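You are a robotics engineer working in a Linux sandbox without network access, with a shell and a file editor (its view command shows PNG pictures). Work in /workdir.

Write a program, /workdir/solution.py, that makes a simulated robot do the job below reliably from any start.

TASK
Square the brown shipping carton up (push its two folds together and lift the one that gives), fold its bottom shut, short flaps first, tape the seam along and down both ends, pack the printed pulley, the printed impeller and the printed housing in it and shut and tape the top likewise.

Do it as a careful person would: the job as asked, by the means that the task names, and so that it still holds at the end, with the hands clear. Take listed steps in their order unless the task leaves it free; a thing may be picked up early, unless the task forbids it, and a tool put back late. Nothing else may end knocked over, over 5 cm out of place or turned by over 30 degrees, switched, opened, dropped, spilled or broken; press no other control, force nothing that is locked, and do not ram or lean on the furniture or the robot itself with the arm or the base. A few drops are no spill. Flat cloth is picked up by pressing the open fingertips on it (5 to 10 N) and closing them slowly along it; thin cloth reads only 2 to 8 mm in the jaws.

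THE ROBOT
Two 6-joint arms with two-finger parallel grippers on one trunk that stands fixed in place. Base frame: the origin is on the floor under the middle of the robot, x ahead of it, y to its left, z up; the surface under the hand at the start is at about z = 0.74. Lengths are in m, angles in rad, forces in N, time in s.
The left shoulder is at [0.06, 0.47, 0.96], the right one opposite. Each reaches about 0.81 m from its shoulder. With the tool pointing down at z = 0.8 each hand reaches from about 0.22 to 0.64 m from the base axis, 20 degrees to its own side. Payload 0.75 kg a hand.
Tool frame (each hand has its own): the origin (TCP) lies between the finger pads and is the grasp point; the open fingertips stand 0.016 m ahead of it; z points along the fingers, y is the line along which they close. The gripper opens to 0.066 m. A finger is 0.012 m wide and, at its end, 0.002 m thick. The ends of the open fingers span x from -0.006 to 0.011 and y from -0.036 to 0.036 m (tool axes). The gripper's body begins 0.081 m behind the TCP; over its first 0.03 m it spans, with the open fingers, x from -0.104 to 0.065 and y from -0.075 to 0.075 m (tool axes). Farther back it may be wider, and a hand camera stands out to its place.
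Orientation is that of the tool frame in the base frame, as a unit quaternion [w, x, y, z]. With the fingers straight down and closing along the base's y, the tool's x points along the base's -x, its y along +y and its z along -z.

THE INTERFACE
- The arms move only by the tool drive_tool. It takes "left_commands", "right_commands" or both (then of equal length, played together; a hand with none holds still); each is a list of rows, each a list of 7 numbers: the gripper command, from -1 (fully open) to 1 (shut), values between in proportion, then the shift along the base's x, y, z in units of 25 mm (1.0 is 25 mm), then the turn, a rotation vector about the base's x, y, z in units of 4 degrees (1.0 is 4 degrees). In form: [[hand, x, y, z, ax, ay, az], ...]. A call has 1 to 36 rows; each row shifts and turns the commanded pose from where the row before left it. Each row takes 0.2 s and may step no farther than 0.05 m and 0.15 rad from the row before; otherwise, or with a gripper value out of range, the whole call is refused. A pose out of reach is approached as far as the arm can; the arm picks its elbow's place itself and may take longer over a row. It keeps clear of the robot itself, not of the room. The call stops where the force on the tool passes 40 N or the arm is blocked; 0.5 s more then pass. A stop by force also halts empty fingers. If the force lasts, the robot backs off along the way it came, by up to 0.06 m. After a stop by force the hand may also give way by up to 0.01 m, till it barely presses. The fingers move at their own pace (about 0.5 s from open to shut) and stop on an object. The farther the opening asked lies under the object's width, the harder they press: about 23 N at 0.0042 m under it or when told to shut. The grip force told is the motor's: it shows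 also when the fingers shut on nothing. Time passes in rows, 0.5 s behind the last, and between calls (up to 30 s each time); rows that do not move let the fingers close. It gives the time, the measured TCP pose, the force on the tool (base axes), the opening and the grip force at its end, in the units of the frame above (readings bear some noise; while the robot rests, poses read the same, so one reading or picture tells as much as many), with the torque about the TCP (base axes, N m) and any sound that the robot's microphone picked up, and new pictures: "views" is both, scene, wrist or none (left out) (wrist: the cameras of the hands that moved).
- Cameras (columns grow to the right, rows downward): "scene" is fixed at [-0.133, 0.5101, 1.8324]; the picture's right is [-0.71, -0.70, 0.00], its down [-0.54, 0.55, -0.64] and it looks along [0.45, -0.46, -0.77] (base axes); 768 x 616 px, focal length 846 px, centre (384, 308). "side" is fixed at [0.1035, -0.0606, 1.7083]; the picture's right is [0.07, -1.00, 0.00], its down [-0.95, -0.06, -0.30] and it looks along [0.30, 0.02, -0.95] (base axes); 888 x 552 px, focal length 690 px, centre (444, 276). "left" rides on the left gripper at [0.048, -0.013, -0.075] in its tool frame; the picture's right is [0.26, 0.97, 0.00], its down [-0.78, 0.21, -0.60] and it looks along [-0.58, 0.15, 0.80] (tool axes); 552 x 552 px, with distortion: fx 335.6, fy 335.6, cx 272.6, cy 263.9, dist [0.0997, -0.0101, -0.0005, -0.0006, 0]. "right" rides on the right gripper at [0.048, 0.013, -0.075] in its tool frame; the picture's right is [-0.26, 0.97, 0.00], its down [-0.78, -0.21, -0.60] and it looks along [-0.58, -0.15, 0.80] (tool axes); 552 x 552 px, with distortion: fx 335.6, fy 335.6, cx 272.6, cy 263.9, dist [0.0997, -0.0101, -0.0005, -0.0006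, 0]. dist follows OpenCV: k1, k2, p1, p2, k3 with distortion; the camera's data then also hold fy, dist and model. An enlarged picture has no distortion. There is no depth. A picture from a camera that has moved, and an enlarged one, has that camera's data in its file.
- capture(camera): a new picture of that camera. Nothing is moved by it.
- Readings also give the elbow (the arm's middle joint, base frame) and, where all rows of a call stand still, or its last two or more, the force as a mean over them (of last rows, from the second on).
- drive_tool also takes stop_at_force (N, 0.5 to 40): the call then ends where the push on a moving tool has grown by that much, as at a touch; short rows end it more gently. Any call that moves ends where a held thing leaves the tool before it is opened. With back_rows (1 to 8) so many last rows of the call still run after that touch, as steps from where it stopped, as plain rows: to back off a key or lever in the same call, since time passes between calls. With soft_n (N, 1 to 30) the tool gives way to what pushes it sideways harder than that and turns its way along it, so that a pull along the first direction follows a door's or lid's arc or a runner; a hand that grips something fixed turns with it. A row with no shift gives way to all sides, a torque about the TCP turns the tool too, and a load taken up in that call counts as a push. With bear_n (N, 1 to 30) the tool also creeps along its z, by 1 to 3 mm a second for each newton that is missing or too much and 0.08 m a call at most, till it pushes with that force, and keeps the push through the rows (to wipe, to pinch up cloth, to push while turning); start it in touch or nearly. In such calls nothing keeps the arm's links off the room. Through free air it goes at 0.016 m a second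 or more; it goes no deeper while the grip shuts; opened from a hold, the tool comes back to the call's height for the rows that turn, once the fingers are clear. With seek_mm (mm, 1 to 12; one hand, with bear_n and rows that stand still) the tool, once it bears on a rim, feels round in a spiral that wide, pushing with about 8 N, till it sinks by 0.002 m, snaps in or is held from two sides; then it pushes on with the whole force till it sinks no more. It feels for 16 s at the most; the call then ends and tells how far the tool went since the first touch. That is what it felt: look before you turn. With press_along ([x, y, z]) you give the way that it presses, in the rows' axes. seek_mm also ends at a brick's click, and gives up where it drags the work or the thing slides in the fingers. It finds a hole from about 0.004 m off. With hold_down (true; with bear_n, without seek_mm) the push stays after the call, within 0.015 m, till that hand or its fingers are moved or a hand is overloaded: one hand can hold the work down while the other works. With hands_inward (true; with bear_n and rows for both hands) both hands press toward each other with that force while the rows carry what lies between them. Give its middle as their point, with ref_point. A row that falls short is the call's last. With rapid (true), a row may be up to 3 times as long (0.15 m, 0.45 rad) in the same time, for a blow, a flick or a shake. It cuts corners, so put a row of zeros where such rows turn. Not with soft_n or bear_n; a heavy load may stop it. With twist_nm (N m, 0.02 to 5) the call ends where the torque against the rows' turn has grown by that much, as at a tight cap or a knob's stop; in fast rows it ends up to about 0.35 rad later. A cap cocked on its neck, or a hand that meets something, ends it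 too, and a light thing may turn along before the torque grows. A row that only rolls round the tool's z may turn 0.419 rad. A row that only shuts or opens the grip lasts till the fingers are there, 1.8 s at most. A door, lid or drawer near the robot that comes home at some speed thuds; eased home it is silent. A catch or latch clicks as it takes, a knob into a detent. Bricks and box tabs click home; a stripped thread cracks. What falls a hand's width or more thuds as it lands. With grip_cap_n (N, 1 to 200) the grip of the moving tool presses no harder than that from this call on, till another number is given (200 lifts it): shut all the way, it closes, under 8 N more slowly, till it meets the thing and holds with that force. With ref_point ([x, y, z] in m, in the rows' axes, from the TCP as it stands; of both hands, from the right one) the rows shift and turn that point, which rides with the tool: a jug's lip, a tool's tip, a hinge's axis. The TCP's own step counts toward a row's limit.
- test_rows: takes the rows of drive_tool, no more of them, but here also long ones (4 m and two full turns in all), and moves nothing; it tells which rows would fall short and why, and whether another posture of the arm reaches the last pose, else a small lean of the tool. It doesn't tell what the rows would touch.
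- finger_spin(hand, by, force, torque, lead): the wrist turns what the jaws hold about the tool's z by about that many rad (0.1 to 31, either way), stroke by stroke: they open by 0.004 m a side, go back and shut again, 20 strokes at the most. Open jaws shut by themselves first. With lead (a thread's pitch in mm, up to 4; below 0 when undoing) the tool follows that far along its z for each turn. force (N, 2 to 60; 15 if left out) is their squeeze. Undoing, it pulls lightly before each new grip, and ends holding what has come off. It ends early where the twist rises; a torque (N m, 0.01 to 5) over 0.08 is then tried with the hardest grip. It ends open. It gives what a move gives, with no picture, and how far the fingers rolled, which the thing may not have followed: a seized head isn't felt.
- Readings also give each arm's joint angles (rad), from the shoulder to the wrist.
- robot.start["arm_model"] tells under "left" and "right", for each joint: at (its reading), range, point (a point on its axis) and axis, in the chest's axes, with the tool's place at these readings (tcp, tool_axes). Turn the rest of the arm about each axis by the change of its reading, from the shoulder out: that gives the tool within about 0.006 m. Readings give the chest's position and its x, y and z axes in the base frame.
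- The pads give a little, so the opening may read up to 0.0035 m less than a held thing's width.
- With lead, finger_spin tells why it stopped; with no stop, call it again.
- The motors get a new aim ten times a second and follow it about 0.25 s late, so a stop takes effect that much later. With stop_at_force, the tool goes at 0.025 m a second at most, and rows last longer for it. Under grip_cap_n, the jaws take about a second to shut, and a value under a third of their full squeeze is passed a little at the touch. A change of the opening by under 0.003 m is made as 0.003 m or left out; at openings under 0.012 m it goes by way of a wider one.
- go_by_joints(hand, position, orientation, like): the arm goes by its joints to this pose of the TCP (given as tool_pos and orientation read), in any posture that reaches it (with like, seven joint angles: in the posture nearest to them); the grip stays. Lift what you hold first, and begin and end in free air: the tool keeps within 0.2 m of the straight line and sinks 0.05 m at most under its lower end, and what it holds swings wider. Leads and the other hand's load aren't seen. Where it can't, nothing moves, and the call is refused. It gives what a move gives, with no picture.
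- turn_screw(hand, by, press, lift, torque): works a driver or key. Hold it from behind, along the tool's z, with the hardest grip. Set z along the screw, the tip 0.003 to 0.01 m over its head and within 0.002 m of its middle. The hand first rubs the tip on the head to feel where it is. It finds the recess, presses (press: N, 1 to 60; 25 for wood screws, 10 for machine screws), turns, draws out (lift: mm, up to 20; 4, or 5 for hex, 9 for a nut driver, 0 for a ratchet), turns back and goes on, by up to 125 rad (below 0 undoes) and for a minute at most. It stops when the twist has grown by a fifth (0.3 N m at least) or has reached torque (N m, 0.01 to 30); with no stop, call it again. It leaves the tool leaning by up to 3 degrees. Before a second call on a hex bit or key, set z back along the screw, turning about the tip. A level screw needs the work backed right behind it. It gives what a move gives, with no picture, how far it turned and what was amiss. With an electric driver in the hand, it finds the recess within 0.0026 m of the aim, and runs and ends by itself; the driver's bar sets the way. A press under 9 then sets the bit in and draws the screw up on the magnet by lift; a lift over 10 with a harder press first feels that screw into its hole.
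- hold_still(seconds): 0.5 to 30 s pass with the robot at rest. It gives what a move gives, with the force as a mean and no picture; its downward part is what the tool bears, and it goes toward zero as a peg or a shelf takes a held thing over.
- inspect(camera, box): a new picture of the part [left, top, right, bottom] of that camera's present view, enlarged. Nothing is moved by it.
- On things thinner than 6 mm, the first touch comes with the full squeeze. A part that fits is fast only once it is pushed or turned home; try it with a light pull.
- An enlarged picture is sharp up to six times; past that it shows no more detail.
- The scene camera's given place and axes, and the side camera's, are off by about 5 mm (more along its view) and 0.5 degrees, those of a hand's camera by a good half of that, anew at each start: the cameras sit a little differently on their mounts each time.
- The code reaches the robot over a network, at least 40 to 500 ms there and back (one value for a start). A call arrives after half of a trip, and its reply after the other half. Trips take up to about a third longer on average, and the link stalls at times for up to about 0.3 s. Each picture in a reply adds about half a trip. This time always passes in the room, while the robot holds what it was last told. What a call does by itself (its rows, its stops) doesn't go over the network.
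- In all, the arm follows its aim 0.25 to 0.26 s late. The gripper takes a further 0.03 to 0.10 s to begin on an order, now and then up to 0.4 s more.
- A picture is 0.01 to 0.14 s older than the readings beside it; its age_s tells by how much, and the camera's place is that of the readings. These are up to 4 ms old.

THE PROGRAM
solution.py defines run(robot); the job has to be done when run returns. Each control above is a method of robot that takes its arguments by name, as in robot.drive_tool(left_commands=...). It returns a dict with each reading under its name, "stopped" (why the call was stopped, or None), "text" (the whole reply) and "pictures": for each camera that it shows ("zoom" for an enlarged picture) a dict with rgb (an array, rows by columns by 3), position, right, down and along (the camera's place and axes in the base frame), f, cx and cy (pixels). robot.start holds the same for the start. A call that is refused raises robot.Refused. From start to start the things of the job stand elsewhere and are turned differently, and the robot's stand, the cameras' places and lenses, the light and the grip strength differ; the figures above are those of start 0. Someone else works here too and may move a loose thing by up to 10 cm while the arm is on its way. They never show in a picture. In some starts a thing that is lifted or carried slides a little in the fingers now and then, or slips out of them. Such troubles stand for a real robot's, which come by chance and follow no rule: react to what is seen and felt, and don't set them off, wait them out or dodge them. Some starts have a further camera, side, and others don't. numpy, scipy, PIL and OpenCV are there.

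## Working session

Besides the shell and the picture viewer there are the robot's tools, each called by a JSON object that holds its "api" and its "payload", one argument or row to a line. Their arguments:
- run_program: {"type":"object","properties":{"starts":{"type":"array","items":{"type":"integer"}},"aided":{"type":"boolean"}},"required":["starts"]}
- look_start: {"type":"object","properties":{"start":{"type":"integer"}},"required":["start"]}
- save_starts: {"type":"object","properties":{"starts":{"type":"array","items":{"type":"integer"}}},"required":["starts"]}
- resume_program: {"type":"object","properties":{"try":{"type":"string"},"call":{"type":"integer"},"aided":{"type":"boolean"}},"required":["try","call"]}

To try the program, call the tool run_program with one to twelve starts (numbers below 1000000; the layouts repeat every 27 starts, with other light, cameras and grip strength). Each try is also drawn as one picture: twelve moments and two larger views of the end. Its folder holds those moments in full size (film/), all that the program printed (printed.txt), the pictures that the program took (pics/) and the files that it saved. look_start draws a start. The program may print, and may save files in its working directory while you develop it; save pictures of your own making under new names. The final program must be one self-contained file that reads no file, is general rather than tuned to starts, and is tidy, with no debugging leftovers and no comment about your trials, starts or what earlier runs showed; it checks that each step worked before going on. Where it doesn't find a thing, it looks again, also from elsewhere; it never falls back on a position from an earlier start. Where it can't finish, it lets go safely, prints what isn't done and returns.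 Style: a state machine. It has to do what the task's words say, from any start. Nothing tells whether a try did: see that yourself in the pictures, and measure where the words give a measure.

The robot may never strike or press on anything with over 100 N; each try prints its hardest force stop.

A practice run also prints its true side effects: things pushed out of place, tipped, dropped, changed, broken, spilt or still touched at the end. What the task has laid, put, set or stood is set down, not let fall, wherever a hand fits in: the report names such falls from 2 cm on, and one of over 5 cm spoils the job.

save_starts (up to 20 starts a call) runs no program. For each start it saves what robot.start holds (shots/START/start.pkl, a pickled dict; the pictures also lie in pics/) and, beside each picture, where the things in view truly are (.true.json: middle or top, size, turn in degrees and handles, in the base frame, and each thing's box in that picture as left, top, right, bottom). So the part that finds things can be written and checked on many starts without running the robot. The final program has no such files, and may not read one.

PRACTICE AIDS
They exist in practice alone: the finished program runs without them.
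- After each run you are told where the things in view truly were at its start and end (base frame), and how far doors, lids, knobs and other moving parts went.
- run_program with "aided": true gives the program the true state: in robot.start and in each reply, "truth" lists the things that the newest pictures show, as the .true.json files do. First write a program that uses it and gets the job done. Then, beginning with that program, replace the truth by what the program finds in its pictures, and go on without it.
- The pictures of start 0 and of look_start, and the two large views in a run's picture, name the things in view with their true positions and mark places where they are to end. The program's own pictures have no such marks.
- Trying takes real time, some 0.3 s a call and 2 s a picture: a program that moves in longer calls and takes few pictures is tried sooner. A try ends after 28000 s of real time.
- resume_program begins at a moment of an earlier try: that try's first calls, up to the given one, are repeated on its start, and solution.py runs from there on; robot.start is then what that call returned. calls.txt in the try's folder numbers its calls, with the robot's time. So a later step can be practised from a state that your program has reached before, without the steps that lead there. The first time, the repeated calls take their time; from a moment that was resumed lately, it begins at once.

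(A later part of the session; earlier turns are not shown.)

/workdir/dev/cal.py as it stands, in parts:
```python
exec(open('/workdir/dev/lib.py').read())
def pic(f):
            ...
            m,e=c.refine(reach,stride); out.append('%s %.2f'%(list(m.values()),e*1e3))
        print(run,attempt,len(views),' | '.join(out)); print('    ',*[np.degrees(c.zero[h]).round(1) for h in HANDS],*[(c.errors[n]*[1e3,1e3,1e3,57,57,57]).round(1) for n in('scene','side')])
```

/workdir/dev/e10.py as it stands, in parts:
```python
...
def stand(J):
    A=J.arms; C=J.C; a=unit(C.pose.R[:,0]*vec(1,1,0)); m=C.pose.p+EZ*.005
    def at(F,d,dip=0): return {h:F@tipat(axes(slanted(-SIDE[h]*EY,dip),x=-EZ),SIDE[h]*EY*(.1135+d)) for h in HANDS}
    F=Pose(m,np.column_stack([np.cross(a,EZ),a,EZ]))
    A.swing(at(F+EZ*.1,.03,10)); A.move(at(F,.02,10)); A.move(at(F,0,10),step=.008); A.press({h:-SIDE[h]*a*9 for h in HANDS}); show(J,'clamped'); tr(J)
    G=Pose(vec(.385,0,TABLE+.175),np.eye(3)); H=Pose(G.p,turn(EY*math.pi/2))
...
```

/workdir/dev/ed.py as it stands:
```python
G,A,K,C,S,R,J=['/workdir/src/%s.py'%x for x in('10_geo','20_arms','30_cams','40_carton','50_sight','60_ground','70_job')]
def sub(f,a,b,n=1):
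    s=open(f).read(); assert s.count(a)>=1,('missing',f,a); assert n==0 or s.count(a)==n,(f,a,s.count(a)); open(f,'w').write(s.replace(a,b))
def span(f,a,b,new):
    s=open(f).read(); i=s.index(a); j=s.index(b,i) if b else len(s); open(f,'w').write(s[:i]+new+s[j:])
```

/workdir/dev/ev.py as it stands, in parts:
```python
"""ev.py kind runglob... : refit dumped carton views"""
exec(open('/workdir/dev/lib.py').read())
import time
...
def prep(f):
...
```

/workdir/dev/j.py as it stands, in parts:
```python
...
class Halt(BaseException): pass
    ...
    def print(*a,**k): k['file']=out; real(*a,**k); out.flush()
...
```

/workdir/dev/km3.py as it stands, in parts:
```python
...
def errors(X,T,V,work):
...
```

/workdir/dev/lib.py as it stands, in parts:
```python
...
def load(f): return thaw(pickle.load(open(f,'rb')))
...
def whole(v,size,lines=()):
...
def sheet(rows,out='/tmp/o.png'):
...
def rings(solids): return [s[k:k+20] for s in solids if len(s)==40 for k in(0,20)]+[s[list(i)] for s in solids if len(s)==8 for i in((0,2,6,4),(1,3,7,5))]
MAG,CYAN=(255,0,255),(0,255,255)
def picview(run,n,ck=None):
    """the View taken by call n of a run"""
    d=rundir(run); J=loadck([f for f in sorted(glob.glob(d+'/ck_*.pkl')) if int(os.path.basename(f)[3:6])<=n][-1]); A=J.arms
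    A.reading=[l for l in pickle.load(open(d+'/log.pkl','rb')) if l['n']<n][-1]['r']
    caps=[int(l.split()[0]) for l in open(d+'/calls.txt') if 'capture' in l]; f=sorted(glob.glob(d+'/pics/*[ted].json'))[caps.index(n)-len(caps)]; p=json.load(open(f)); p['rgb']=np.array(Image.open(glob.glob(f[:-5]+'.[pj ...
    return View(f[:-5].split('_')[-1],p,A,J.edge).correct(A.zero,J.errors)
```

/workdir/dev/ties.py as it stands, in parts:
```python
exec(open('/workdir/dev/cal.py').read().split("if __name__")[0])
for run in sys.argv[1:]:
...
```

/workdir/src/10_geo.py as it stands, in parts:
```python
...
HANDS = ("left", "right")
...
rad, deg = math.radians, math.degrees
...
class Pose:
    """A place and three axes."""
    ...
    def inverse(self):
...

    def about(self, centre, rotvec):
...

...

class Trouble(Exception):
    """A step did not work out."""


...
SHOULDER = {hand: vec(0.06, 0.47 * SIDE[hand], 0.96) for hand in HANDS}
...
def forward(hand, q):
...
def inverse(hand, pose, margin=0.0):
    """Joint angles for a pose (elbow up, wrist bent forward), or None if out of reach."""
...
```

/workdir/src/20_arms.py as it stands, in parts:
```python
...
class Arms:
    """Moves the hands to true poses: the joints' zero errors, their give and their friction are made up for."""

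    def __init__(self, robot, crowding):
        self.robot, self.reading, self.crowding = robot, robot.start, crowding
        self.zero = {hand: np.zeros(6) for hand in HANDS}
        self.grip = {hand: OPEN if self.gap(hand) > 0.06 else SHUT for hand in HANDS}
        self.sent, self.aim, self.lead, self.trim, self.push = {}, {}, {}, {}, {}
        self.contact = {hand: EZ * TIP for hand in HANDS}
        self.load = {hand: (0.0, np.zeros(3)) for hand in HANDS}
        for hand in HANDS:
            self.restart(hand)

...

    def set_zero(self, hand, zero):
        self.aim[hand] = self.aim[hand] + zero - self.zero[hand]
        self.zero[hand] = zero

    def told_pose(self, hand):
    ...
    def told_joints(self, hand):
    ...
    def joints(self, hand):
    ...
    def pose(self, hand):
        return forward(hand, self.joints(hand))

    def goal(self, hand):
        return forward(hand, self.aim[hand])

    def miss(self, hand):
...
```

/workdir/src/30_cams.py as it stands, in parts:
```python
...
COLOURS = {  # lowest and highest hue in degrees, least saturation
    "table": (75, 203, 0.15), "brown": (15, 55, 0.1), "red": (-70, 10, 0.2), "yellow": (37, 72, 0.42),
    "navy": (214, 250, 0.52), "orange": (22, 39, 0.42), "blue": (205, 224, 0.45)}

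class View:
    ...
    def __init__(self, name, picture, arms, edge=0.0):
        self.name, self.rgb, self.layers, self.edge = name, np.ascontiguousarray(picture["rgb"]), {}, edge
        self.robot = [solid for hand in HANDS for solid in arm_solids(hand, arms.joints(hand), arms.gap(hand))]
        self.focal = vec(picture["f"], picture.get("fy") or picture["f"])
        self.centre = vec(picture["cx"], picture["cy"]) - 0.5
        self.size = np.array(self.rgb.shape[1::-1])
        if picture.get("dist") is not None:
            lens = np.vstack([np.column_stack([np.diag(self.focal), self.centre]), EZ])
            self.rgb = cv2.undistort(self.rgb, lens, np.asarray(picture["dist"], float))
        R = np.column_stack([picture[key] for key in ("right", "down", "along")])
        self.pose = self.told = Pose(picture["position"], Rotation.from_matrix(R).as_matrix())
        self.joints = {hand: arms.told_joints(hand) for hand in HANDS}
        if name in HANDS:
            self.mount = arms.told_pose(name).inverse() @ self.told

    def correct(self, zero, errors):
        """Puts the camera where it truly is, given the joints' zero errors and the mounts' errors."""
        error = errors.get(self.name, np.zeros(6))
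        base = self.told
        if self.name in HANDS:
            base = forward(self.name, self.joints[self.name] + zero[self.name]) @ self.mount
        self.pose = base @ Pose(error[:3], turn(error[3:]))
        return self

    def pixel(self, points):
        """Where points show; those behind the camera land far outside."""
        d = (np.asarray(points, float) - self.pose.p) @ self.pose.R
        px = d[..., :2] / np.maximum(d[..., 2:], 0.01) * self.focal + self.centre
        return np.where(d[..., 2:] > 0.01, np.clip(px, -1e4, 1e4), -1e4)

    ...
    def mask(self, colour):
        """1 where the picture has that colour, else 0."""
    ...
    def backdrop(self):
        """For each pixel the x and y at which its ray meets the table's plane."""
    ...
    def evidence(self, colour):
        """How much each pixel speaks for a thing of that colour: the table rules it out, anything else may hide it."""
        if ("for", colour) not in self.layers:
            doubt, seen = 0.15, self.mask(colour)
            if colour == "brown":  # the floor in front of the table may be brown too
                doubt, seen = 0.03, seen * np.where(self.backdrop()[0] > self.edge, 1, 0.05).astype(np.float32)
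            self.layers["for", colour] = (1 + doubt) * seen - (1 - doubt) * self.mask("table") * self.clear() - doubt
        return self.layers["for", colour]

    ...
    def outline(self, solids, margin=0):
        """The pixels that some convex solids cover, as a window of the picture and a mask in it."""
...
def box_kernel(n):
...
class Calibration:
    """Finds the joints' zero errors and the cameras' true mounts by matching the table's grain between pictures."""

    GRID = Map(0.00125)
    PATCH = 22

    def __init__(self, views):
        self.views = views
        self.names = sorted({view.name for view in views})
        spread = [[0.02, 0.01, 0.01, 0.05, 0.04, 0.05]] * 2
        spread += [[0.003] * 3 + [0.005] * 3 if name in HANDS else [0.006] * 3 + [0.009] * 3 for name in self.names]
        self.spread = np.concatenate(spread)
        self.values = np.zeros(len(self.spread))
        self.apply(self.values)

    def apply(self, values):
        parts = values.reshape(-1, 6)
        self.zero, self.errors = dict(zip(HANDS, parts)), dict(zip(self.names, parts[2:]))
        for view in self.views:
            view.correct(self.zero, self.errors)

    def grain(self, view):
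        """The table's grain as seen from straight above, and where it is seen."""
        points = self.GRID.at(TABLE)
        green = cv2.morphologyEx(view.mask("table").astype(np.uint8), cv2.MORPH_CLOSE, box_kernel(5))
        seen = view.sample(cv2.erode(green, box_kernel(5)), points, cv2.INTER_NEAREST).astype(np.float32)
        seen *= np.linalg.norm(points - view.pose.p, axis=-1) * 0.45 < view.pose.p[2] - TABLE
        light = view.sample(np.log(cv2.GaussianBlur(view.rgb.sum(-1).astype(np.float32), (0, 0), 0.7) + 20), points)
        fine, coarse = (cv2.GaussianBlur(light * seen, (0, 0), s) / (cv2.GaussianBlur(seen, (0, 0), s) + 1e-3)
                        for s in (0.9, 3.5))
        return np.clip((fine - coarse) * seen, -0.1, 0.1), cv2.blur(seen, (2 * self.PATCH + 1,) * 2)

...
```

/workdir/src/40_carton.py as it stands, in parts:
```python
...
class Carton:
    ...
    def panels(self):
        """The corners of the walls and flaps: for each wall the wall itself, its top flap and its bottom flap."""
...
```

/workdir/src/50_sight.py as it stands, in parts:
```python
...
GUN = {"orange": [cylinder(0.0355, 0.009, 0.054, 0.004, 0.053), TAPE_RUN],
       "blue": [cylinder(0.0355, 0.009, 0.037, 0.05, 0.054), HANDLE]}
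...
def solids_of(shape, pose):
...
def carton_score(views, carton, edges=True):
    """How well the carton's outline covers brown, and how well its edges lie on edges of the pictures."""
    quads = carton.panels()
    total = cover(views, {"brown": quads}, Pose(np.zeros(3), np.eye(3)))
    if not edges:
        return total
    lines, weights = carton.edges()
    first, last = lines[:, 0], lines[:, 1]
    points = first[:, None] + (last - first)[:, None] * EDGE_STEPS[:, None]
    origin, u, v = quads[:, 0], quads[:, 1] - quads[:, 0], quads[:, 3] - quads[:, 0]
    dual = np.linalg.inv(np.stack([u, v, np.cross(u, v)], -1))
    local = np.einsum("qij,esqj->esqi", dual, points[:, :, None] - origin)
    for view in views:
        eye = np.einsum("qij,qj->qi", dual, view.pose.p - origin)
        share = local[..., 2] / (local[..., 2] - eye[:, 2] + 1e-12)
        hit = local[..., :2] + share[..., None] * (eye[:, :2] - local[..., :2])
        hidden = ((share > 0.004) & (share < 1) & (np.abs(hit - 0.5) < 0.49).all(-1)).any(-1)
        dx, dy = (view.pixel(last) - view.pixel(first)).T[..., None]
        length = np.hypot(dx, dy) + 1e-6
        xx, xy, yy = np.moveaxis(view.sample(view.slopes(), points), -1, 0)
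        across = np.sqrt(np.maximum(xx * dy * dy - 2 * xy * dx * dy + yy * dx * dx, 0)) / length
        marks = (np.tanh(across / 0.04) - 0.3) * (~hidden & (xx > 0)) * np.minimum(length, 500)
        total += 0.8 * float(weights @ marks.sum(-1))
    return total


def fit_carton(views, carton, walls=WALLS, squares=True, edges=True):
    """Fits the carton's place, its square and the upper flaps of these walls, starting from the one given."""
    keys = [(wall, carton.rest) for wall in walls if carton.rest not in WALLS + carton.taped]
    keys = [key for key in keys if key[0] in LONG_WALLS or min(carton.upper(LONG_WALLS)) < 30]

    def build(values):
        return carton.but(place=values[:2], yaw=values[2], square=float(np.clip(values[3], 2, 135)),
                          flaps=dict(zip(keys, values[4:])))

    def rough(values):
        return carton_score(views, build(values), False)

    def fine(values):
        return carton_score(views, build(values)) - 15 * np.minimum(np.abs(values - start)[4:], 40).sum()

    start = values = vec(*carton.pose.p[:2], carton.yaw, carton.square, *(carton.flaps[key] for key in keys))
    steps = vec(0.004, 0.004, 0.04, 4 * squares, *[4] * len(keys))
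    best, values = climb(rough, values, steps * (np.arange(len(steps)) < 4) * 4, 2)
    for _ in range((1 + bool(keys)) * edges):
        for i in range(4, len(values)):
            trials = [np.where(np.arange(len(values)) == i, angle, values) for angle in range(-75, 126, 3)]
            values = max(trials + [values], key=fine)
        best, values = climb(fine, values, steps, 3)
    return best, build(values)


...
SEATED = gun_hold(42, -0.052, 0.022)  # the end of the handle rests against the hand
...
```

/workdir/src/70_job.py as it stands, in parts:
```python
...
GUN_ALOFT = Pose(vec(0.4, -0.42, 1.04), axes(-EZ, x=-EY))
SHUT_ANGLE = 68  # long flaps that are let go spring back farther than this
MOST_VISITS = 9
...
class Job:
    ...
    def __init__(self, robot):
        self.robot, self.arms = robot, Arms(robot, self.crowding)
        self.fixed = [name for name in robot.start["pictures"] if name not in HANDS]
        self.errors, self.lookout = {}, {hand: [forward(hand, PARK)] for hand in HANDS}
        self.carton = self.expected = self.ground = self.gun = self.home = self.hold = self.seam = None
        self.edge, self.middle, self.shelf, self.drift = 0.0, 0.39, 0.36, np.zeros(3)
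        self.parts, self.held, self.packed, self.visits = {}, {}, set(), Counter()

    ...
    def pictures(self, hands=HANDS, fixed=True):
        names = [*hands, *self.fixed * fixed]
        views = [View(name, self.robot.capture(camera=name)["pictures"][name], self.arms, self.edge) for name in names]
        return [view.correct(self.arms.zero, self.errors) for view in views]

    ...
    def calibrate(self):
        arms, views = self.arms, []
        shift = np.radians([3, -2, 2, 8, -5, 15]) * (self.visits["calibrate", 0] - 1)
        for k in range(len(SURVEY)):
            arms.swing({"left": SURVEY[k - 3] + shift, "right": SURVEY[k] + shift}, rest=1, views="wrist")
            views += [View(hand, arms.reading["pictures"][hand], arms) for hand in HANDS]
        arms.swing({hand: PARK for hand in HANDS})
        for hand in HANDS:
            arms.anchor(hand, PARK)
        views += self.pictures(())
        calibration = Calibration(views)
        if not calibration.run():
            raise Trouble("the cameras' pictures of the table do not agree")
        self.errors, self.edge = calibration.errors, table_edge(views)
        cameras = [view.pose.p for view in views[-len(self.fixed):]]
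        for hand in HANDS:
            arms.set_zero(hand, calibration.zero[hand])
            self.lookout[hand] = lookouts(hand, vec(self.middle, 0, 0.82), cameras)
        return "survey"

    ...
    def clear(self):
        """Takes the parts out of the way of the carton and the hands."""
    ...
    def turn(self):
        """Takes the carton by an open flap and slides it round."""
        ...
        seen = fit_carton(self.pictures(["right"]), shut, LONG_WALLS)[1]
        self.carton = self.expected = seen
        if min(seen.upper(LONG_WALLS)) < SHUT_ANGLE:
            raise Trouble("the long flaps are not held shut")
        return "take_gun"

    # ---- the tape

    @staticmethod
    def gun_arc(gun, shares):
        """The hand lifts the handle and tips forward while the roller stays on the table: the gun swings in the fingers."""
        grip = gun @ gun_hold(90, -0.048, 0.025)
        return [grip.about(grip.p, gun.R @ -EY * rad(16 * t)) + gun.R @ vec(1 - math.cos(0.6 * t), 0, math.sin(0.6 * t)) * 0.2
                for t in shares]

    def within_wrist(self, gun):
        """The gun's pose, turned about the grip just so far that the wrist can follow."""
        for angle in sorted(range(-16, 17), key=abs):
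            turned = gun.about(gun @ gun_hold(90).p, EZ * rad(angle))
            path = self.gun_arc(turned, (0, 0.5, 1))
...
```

```bash
cd /workdir; cat > /tmp/e.py <<'E'
exec(open('/workdir/dev/ed.py').read())
sub(G,'''class Trouble(Exception):''','''def nudge(values):
    """A small motion, given as a shift and a rotation vector in one row."""
    return Pose(values[:3], turn(values[3:]))


STILL = nudge(np.zeros(6))


class Trouble(Exception):''')
sub(A,'''    """Moves the hands to true poses: the joints' zero errors, their give and their friction are made up for."""''',
'''    """Moves the hands to true poses, making up for the errors of the arms' stands and joints, their give and friction."""''')
sub(A,'''        self.zero = {hand: np.zeros(6) for hand in HANDS}
''','''        self.zero, self.stand = {hand: np.zeros(6) for hand in HANDS}, {hand: STILL for hand in HANDS}
''')
sub(A,'''    def set_zero(self, hand, zero):
        self.aim[hand] = self.aim[hand] + zero - self.zero[hand]
        self.zero[hand] = zero
''','''    def set_errors(self, hand, zero, stand):
        self.aim[hand] = self.aim[hand] + zero - self.zero[hand]
        self.zero[hand], self.stand[hand] = zero, stand
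''')
sub(A,"return forward(hand, self.joints(hand))","return self.stand[hand] @ forward(hand, self.joints(hand))")
sub(A,"return forward(hand, self.aim[hand])\n","return self.stand[hand] @ forward(hand, self.aim[hand])\n")
sub(A,'''    @staticmethod
    def solve(hand, pose):
        q = inverse(hand, pose)
''','''    def solve(self, hand, pose):
        q = inverse(hand, self.stand[hand].inverse() @ pose)
''')
span(K,"        self.joints = {hand: arms.told_joints","    def pixel(",'''        self.joints = {hand: arms.told_joints(hand) for hand in HANDS}
        if name in HANDS:
            self.mount = forward(name, self.joints[name]).inverse() @ self.told

    def correct(self, arms, mounts):
        """Puts the camera where it truly is, given the errors of the arms and of the cameras' mounts."""
        name, pose = self.name, self.told
        if name in HANDS:
            pose = arms.stand[name] @ forward(name, self.joints[name] + arms.zero[name]) @ self.mount
        self.pose = pose @ mounts.get(name, STILL)
        return self

''')
sub(K,'''"""Finds the joints' zero errors and the cameras' true mounts by matching the table's grain between pictures."""''',
'''"""Finds the errors of the joints' zeros, the arms' stands and the cameras' mounts from the table's grain."""''')
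sub(K,"spread = [[0.02, 0.01, 0.01, 0.05, 0.04, 0.05]] * 2\n","spread = [[0.02, 0.01, 0.01, 0.05, 0.04, 0.05]] * 2 + [[0.0025] * 3 + [0.007, 0.007, 0.001]] * 2\n")
span(K,"        self.zero, self.errors = dict(zip(HANDS","    def grain(",'''        self.zero, self.mounts = dict(zip(HANDS, parts)), dict(zip(self.names, map(nudge, parts[4:])))
        self.stand = {hand: STILL.about(SHOULDER[hand], part[3:]) + part[:3] for hand, part in zip(HANDS, parts[2:])}
        for view in self.views:
            view.correct(self, self.mounts)

''')
sub(J,"self.errors, self.lookout =","self.mounts, self.lookout =")
sub(J,"view.correct(self.arms.zero, self.errors)","view.correct(self.arms, self.mounts)")
sub(J,"self.errors, self.edge = calibration.errors,","self.mounts, self.edge = calibration.mounts,")
sub(J,"arms.set_zero(hand, calibration.zero[hand])","arms.set_errors(hand, calibration.zero[hand], calibration.stand[hand])")
sub(S,"Pose(np.zeros(3), np.eye(3))","STILL")
sub('/workdir/dev/lib.py',".correct(A.zero,J.errors)",".correct(A,J.mounts)")
sub('/workdir/dev/cal.py',"*[(c.errors[n]*[1e3,1e3,1e3,57,57,57]).round(1) for n in('scene','side')])","*[(v*1e3).round(1) for v in c.values.reshape(-1,6)[2:4]])")
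E
python /tmp/e.py; export OMP_NUM_THREADS=1; time python dev/cal.py 067_start136 067_start159 067_start141; ls runs | tail -20
```

```text
067_start136 0 14 [6, 6, 1, 1] 0.84 | [6, 6, 1, 1] 0.62 | [6, 6, 1, 1] 0.52 | [6, 6, 1, 1] 0.51
     [-1.5  0.   0.3  3.9 -1.6  1.7] [-1.   0.2 -0.6  3.9 -1.7 -0.8] [-0.3  1.3 -1.4 -4.4 -6.1  0. ] [-2.4 -4.   0.1  1.2 -1.2 -0. ]
067_start136 1 14 [6, 6, 1, 1] 0.98 | [6, 6, 1, 1] 0.63 | [6, 6, 1, 1] 0.56 | [6, 6, 1, 1] 0.56
     [-1.5  0.   0.3  3.9 -1.6  1.7] [-0.9  0.2 -0.5  3.8 -1.7 -0.8] [-0.3  1.5 -1.8 -4.6 -6.5  0. ] [-2.  -4.7 -0.2  2.2 -0.5 -0. ]
067_start159 0 14 [6, 6, 1, 1] 0.80 | [6, 6, 1, 1] 0.52 | [6, 6, 1, 1] 0.40 | [6, 6, 1, 1] 0.37
     [ 0.3  0.6 -0.1 -0.9 -1.3  3.4] [ 0.8  0.2 -0.4 -3.1  1.8  0.2] [-3.  -1.1 -1.1  0.2 -9.5 -0. ] [ 3.5  2.2 -0.9 -5.4 -2.2  0. ]
067_start159 1 14 [6, 6, 1, 1] 0.81 | [6, 6, 1, 1] 0.51 | [6, 6, 1, 1] 0.48 | [6, 6, 1, 1] 0.50
     [ 0.5  0.5 -0.  -0.9 -1.2  3.5] [ 0.9 -0.  -0.3 -3.1  1.8  0.3] [-2.2 -1.6 -2.1  0.4 -8.4 -0. ] [ 3.7  1.4 -1.6 -6.3 -2.3  0. ]
067_start141 0 14 [6, 6, 1, 1] 0.56 | [6, 6, 1, 1] 0.33 | [6, 6, 1, 1] 0.31 | [6, 6, 1, 1] 0.31
     [ 0.5 -0.8 -0.1 -0.7 -1.3  1.6] [-0.3 -0.1 -0.2 -0.1  0.4 -1.1] [-1.2 -0.6 -0.3  4.5 13.9 -0. ] [ 2.   0.9 -1.9  3.1  4.2 -0. ]
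062_start123
063_start123
064_start114
064_start117
064_start121
064_start125
064_start130
064_start132
065_start121
066_start121
067_start136
067_start138
067_start141
067_start142
067_start157
067_start159
068_start136
068_start141
068_start142
068_start159
real	1m3.405s
user	1m1.458s
sys	0m2.776s
```

```bash
cd /workdir; export OMP_NUM_THREADS=1; cat > /tmp/st.py <<'E'
exec(open('/workdir/dev/lib.py').read())
for d in sorted(glob.glob('/workdir/runs/06[47]*')):
    fs=sorted(glob.glob(d+'/cfind_*.pkl')); acc={}
    for f in fs[::2]:
        D=load(f); T=D['true']
        if T is None: continue
        for v in D['views']:
            if not hasattr(v,'robot'): continue
            sm=cv2.GaussianBlur(v.rgb.astype(np.float32),(0,0),.8); h,s,val=cv2.split(cv2.cvtColor(sm,cv2.COLOR_RGB2HSV))
            w,m=v.outline(list(T.panels())); M=np.zeros(s.shape,np.uint8); M[w]=m; inn=(cv2.erode(M,box_kernel(15))>0)&(v.clear()>0)
            green=(h>75)&(h<203); x,y=v.backdrop(); tab=green&(cv2.dilate(M,box_kernel(25))==0)&(x>.3)&(x<.55)&(abs(y)<.35)&(v.clear()>0)
            a=acc.setdefault(v.name,[[],[],0]); a[0].append(s[tab][::7]); a[1].append(s[inn&green]); a[2]+=inn.sum()
    print(d[-12:],*['%s T%s C>.15 %.3f >.23 %.3f |'%(k[:2],np.percentile(np.concatenate(a[0]),[5,50]).round(2),(np.concatenate(a[1])>.15).sum()/a[2],(np.concatenate(a[1])>.23).sum()/a[2]) for k,a in acc.items()])
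E
python /tmp/st.py
```

```text
064_start114 le T[0.26 0.31] C>.15 0.029 >.23 0.014 | ri T[0.24 0.28] C>.15 0.000 >.23 0.000 | sc T[0.21 0.26] C>.15 0.000 >.23 0.000 | si T[0.23 0.28] C>.15 0.000 >.23 0.000 |
064_start117 le T[0.22 0.3 ] C>.15 0.001 >.23 0.000 | ri T[0.26 0.31] C>.15 0.000 >.23 0.000 | sc T[0.25 0.32] C>.15 0.002 >.23 0.000 | si T[0.25 0.3 ] C>.15 0.000 >.23 0.000 |
064_start121 le T[0.27 0.34] C>.15 0.006 >.23 0.001 | ri T[0.23 0.29] C>.15 0.000 >.23 0.000 | sc T[0.23 0.26] C>.15 0.000 >.23 0.000 | si T[0.24 0.28] C>.15 0.000 >.23 0.000 |
064_start125 le T[0.24 0.34] C>.15 0.015 >.23 0.003 | ri T[0.25 0.3 ] C>.15 0.000 >.23 0.000 | sc T[0.24 0.28] C>.15 0.000 >.23 0.000 | si T[0.24 0.29] C>.15 0.002 >.23 0.000 |
064_start130 le T[0.27 0.33] C>.15 0.000 >.23 0.000 | ri T[0.26 0.3 ] C>.15 nan >.23 nan | sc T[0.27 0.32] C>.15 0.000 >.23 0.000 | si T[0.28 0.33] C>.15 0.000 >.23 0.000 |
064_start132 le T[0.24 0.32] C>.15 0.011 >.23 0.001 | ri T[0.25 0.3 ] C>.15 0.000 >.23 0.000 | sc T[0.2  0.25] C>.15 0.000 >.23 0.000 | si T[0.26 0.31] C>.15 0.001 >.23 0.000 |
067_start136 le T[0.24 0.3 ] C>.15 0.000 >.23 0.000 | ri T[0.25 0.36] C>.15 0.006 >.23 0.006 | sc T[0.2  0.25] C>.15 0.001 >.23 0.000 | si T[0.23 0.27] C>.15 0.000 >.23 0.000 |
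067_start138 le T[0.26 0.33] C>.15 0.010 >.23 0.002 | ri T[0.23 0.28] C>.15 0.000 >.23 0.000 | sc T[0.24 0.29] C>.15 0.000 >.23 0.000 | si T[0.24 0.28] C>.15 0.000 >.23 0.000 |
067_start141 le T[0.22 0.33] C>.15 0.016 >.23 0.011 | ri T[0.22 0.28] C>.15 0.000 >.23 0.000 | sc T[0.2  0.26] C>.15 0.016 >.23 0.004 | si T[0.24 0.3 ] C>.15 0.000 >.23 0.000 |
067_start142 le T[0.24 0.31] C>.15 0.009 >.23 0.007 | ri T[0.25 0.29] C>.15 0.000 >.23 0.000 | sc T[0.2  0.24] C>.15 0.000 >.23 0.000 | si T[0.24 0.28] C>.15 0.000 >.23 0.000 |
067_start157 le T[0.23 0.3 ] C>.15 0.008 >.23 0.002 | ri T[0.23 0.28] C>.15 0.000 >.23 0.000 | sc T[0.26 0.3 ] C>.15 0.003 >.23 0.000 | si T[0.23 0.27] C>.15 0.000 >.23 0.000 |
067_start159 le T[0.27 0.34] C>.15 0.039 >.23 0.013 | ri T[0.24 0.3 ] C>.15 0.000 >.23 0.000 | sc T[0.24 0.29] C>.15 0.000 >.23 0.000 | si T[0.24 0.3 ] C>.15 0.006 >.23 0.001 |/tmp/st.py:13: RuntimeWarning: invalid value encountered in scalar divide
  print(d[-12:],*['%s T%s C>.15 %.3f >.23 %.3f |'%(k[:2],np.percentile(np.concatenate(a[0]),[5,50]).round(2),(np.concatenate(a[1])>.15).sum()/a[2],(np.concatenate(a[1])>.23).sum()/a[2]) for k,a in acc.items()])
```

```bash
cd /workdir; export OMP_NUM_THREADS=1; cat > /tmp/e.py <<'E'
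exec(open('/workdir/dev/ed.py').read())
sub(K,'''    "table": (75, 203, 0.15), "brown": (15, 55, 0.1), "red": (-70, 10, 0.2), "yellow": (37, 72, 0.42),
    "navy": (214, 250, 0.52), "orange": (22, 39, 0.42), "blue": (205, 224, 0.45)}''',
'''    "table": (75, 203, 0.15), "surely table": (75, 203, 0.2), "brown": (15, 55, 0.1), "red": (-70, 10, 0.2),
    "yellow": (37, 72, 0.42), "navy": (214, 250, 0.52), "orange": (22, 39, 0.42), "blue": (205, 224, 0.45)}''')
span(K,"            doubt, seen = 0.15, self.mask(colour)","        return self.layers[\"for\", colour]",'''            doubt, seen, clear = 0.15, self.mask(colour), self.clear()
            if colour == "brown":  # the robot and the floor in front of the table may look like card too
                doubt, seen = 0.03, seen * np.where(clear * self.backdrop()[0] > self.edge, 1, 0.05).astype(np.float32)
            self.layers["for", colour] = (1 + doubt) * seen - (1 - doubt) * self.mask("surely table") * clear - doubt
''')
sub(S,"for angle in range(-75, 126, 3)]","for angle in range(-66, 100, 3)]")
sub(S,"flaps=dict(zip(keys, values[4:])))","flaps=dict(zip(keys, np.clip(values[4:], -70, 100))))")
E
python /tmp/e.py; (python dev/ev.py fit 064 067 > /tmp/fit.txt 2>&1; python dev/ev.py follow 067 > /tmp/follow.txt 2>&1 ) & python dev/ev.py find 067 > /tmp/find.txt 2>&1; wait; cut -c1-190 /tmp/fit.txt /tmp/follow.txt /tmp/find.txt
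```

```text
067_start136/cfit_237.pkl was 75 now 11 BOT(369,-50) y0 sq90 f[90, 90, 88, 90] | BOT(363,-53) y-0 sq88 f[90, 90, 90, 90]
067_start136/cfit_271.pkl was 75 now 9 BOT(359,-47) y-0 sq88 f[88, 90, 86, 90] | BOT(352,-50) y-1 sq88 f[90, 90, 90, 90]
067_start136/cfit_306.pkl was 75 now 9 BOT(348,-43) y-1 sq88 f[89, 90, 87, 90] | BOT(341,-46) y-1 sq88 f[90, 90, 90, 90]
067_start136/cfit_362.pkl was 75 now 10 BOT(362,-44) y-0 sq88 f[88, 90, 86, 90] | BOT(355,-48) y-0 sq87 f[90, 90, 90, 90]
067_start138/cfit_507.pkl was 5 now 16 TOP(390,-45) y-357 sq90 f[78, 90, 90, 90] | TOP(390,-41) y2 sq88 f[90, 90, 90, 90]
067_start138/cfit_684.pkl was 24 now 24 TOP(395,-42) y-355 sq90 f[73, 90, 90, 90] | TOP(394,-38) y4 sq87 f[90, 90, 90, 90]
21 [8.387 8.546] [0.238 0.048]
067_start138/cfollow_665.pkl was 21 now 21 TOP(390,-40) y-356 sq88 f[78, 90, 74, 90] | TOP(392,-37) y4 sq87 f[90, 90, 90, 90]
067_start141/cfollow_189.pkl was 69 now 70 BOT(402,-1) y91 sq89 f[-2, -2, -1, 124] | BOT(392,5) y91 sq89 f[0, 0, 0, 0]
68 [5.812 5.729] [0.029 0.029]
067_start138/cfind_662.pkl was 21 now 21 TOP(391,-39) y-355 sq88 f[78, 90, 74, 90] | TOP(392,-37) y4 sq87 f[90, 90, 90, 90]
067_start141/cfind_186.pkl was 70 now 11 BOT(399,-2) y90 sq89 f[-2, -2, -1, 1] | BOT(392,4) y91 sq89 f[0, 0, 0, 0]
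84 [4.868 4.736] [0.024 0.012]
```

```bash
cd /workdir; export OMP_NUM_THREADS=1; sed -i 's/^SHUT_ANGLE = 68/SHUT_ANGLE = 63/' src/70_job.py; ls runs/*/hold_*.pkl | tr '\n' ' '; cat > /tmp/h.py <<'E'
exec(open('/workdir/dev/lib.py').read())
rows=[]
for f in sorted(glob.glob('/workdir/runs/0[45]*/hold_*.pkl')):
    D=load(f); vs=[v for v in D['views'] if v.name=='right']
    if not vs: continue
    g=D['hands']['right']@SEATED.inverse(); print(f,deg(math.asin(-D['result'].R[2,2])))
    rows.append(whole(vs[0],500,[(rings(solids_of(GUN,g)),MAG)]))
    if len(rows)==3: break
sheet([rows])
E
python /tmp/h.py
```

```text
runs/049_start15/hold_245.pkl runs/049_start15/hold_329.pkl runs/050_start125/hold_281.pkl runs/055_start123/hold_311.pkl runs/063_start123/hold_738.pkl runs/064_start117/hold_259.pkl runs/064_start117/hold_550.pkl runs/064_start121/hold_237.pkl runs/064_start121/hold_559.pkl runs/064_start125/hold_247.pkl runs/064_start125/hold_576.pkl runs/064_start132/hold_297.pkl runs/066_start121/hold_554.pkl runs/067_start138/hold_237.pkl runs/067_start138/hold_525.pkl runs/067_start138/hold_702.pkl runs/067_start141/hold_296.pkl runs/067_start141/hold_478.pkl runs/067_start157/hold_284.pkl runs/067_start157/hold_574.pkl runs/067_start159/hold_282.pkl /workdir/runs/049_start15/hold_245.pkl 39.0
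/workdir/runs/049_start15/hold_329.pkl 39.0
/workdir/runs/050_start125/hold_281.pkl 51.5
```

View /tmp/o.png

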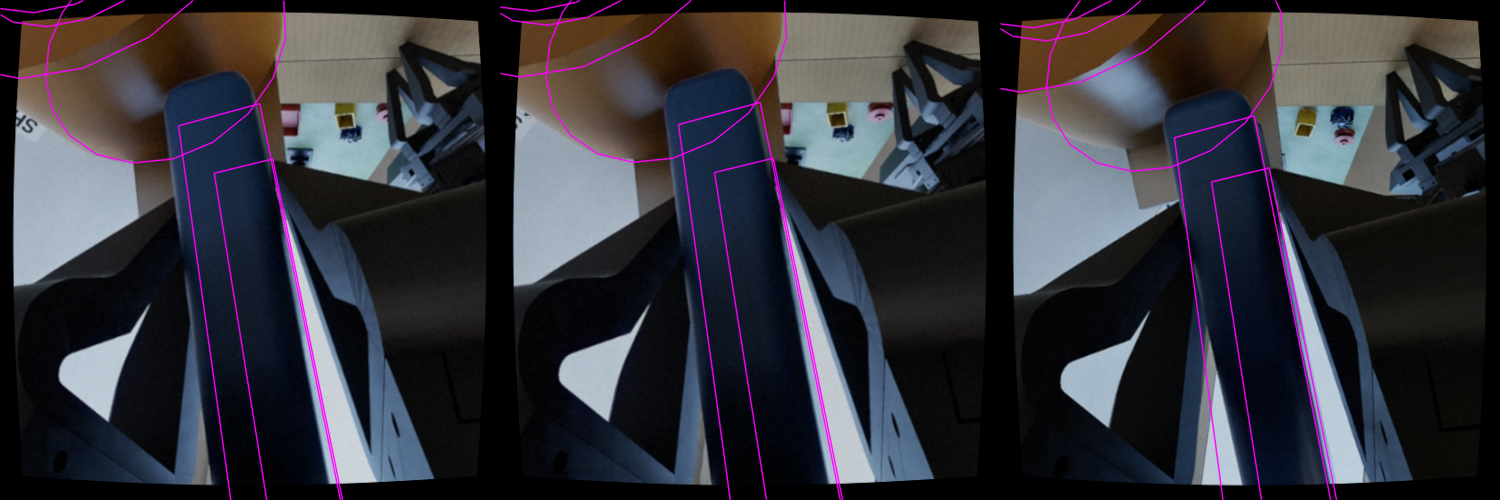

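```bash
cd /workdir; grep -h -E "tape_|cut|hold" runs/067_start138/log.txt | cut -c1-230; echo; grep -h -E "tape_|cut|hold" runs/067_start157/log.txt | cut -c1-230;  echo; grep -h -E "tape_|cut|hold" runs/067_start159/log.txt | cut -c1-230
```

```text
    hold #237 dip 43.0 [-55.  -18.5  25.2]
>tape_far_wall #238 t=392
       tape_far_wall -37(122,-4,-48 l8)r .r . -14(123,-7,-19 l12)r . .r
>tape_seam #249 t=405
       tape_seam 98(96,-3,8 l16)r .r . 72(68,0,9 l9)r . . 33(30,-6,10 l6)r .r . -7(-7,-4,9 l8)r .r . -46(-49,-5,10 l7)r .r .r -85(-88,-3,10 l6) .r
>tape_near_wall #280 t=440
       tape_near_wall -20(-129,10,-21 l57)r . . -2(-130,7,-13 l55)
       tape_near_wall -16(-129,7,-29 l55)r . . -36(-129,6,-49 l55)r
>cut #296 t=457
       cut 48(-130,6,-48 l47) .S
    hold #525 dip 45.5 [-59.1 -18.5  25.5]
>tape_far_wall #526 t=864
       tape_far_wall -37(123,-8,-47 l8)r .r . -14(124,-7,-21 l12)r . .
>tape_seam #537 t=876
       tape_seam 98(97,-5,7 l16)r .r . 72(73,-3,8 l10)r . .r 33(34,-5,9 l7)r . .r -7(-5,-5,8 l7)r . .r -46(-44,-4,8 l8)r .r . -85(-87,-4,8 l6)r .r
>tape_near_wall #568 t=915
       tape_near_wall -20(-126,3,-27 l57)r . . -2(-127,-1,-12 l55)
       tape_near_wall -16(-127,-4,-30 l55) .r . -36(-127,-4,-48 l55)
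       tape_near_wall -20(-128,-6,-31 l55) . . -1(-127,-10,-14 l55) .
       tape_near_wall -16(-127,-26,-28 l56) . . -36(-126,-25,-46 l56) .
       tape_near_wall -20(-125,-48,-30 l56) . . -1(-126,-45,-9 l56) .
       tape_near_wall -16(-125,-57,-26 l57) . . -36(-125,-54,-44 l56) .
       tape_near_wall -20(-125,-46,-31 l56) . . 2(-100,-38,8 l61) .
       tape_near_wall -16(-124,-39,-24 l58) . . -40(-124,-44,-49 l58) .
tape_near_wall: the tape does not take on the end wall
    hold #702 dip 43.0 [-55.4 -18.5  23.2]
>tape_far_wall #703 t=1096
       tape_far_wall -37(126,0,-47 l8)r .r . -14(124,1,-21 l11)r . .r
>tape_seam #714 t=1108
       tape_seam 98(94,2,8 l14)r .r . 72(70,6,8 l9)r . .r 33(32,2,9 l7)r . .r -7(-6,2,9 l7)r .r . -46(-49,1,9 l6)r .r .r -85(-90,1,9 l6) .r
>tape_near_wall #745 t=1146
       tape_near_wall -20(-127,3,-25 l57)r . . -2(-126,1,-13 l55)
       tape_near_wall -16(-128,2,-27 l54)r .r . -36(-127,1,-49 l55)r
>cut #761 t=1162
       cut 48(-126,1,-48 l47) .r .S

    hold #284 dip 41.7 [-46.  -18.5  25. ]
>tape_far_wall #285 t=458
       tape_far_wall -37(123,8,-49 l9)r .r . -14(123,1,-22 l12)r . .
>tape_seam #296 t=470
       tape_seam 98(95,6,8 l15)r .r . 72(71,5,9 l9)r . .r 33(32,-1,10 l6)r .r . -7(-6,0,10 l7)r .r . -46(-48,-2,10 l6)r .r .r -85(-86,-2,10 l7) .r
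>tape_near_wall #327 t=505
       tape_near_wall -20(-128,-4,-32 l53)r . . -2(-127,-11,-21 l53)r
       tape_near_wall -16(-127,-11,-34 l53)r . .r -36(-128,-11,-56 l53)
>cut #343 t=522
       cut 48(-128,-10,-54 l45) . .S
    hold #574 dip 41.7 [-43.4 -18.5  26. ]
>tape_far_wall #575 t=945
       tape_far_wall -37(125,4,-51 l9)r .r . -14(124,4,-21 l12)r . .r
>tape_seam #586 t=956
       tape_seam 98(97,5,7 l15) . .r 72(68,7,8 l9) .r .r 33(33,0,9 l7) .r .r -7(-9,-1,9 l7)r . .r -46(-48,0,9 l7)r .r . -85(-87,-1,9 l7)r .r
>tape_near_wall #618 t=994
       tape_near_wall -20(-127,2,-35 l54)r . . -2(-129,-5,-17 l52)r
       tape_near_wall -16(-129,-11,-35 l52)r . .r -36(-127,-6,-54 l53)
>cut #634 t=1011
       cut 48(-128,-8,-53 l45) .S

    hold #282 dip 41.1 [-49.7 -18.5  22.5]
>tape_far_wall #283 t=427
       tape_far_wall -37(124,9,-51 l9)r .r . -14(122,3,-23 l12)r . .
>tape_seam #294 t=438
       tape_seam 98(95,5,8 l15)r . . 72(67,6,9 l9)r .r . 33(30,0,10 l6)r .r . -7(-10,-1,10 l6)r .r .r -46(-48,-1,10 l6) .r .r -85(-89,-1,10 l6) .r
>tape_near_wall #326 t=469
       tape_near_wall -20(-128,5,-34 l54)r . . -2(-128,-8,-24 l53)r
       tape_near_wall -16(-130,-10,-37 l52)r . .r -36(-127,-8,-58 l53)
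>cut #342 t=483
       cut 48(-129,-9,-57 l45) . .S
```

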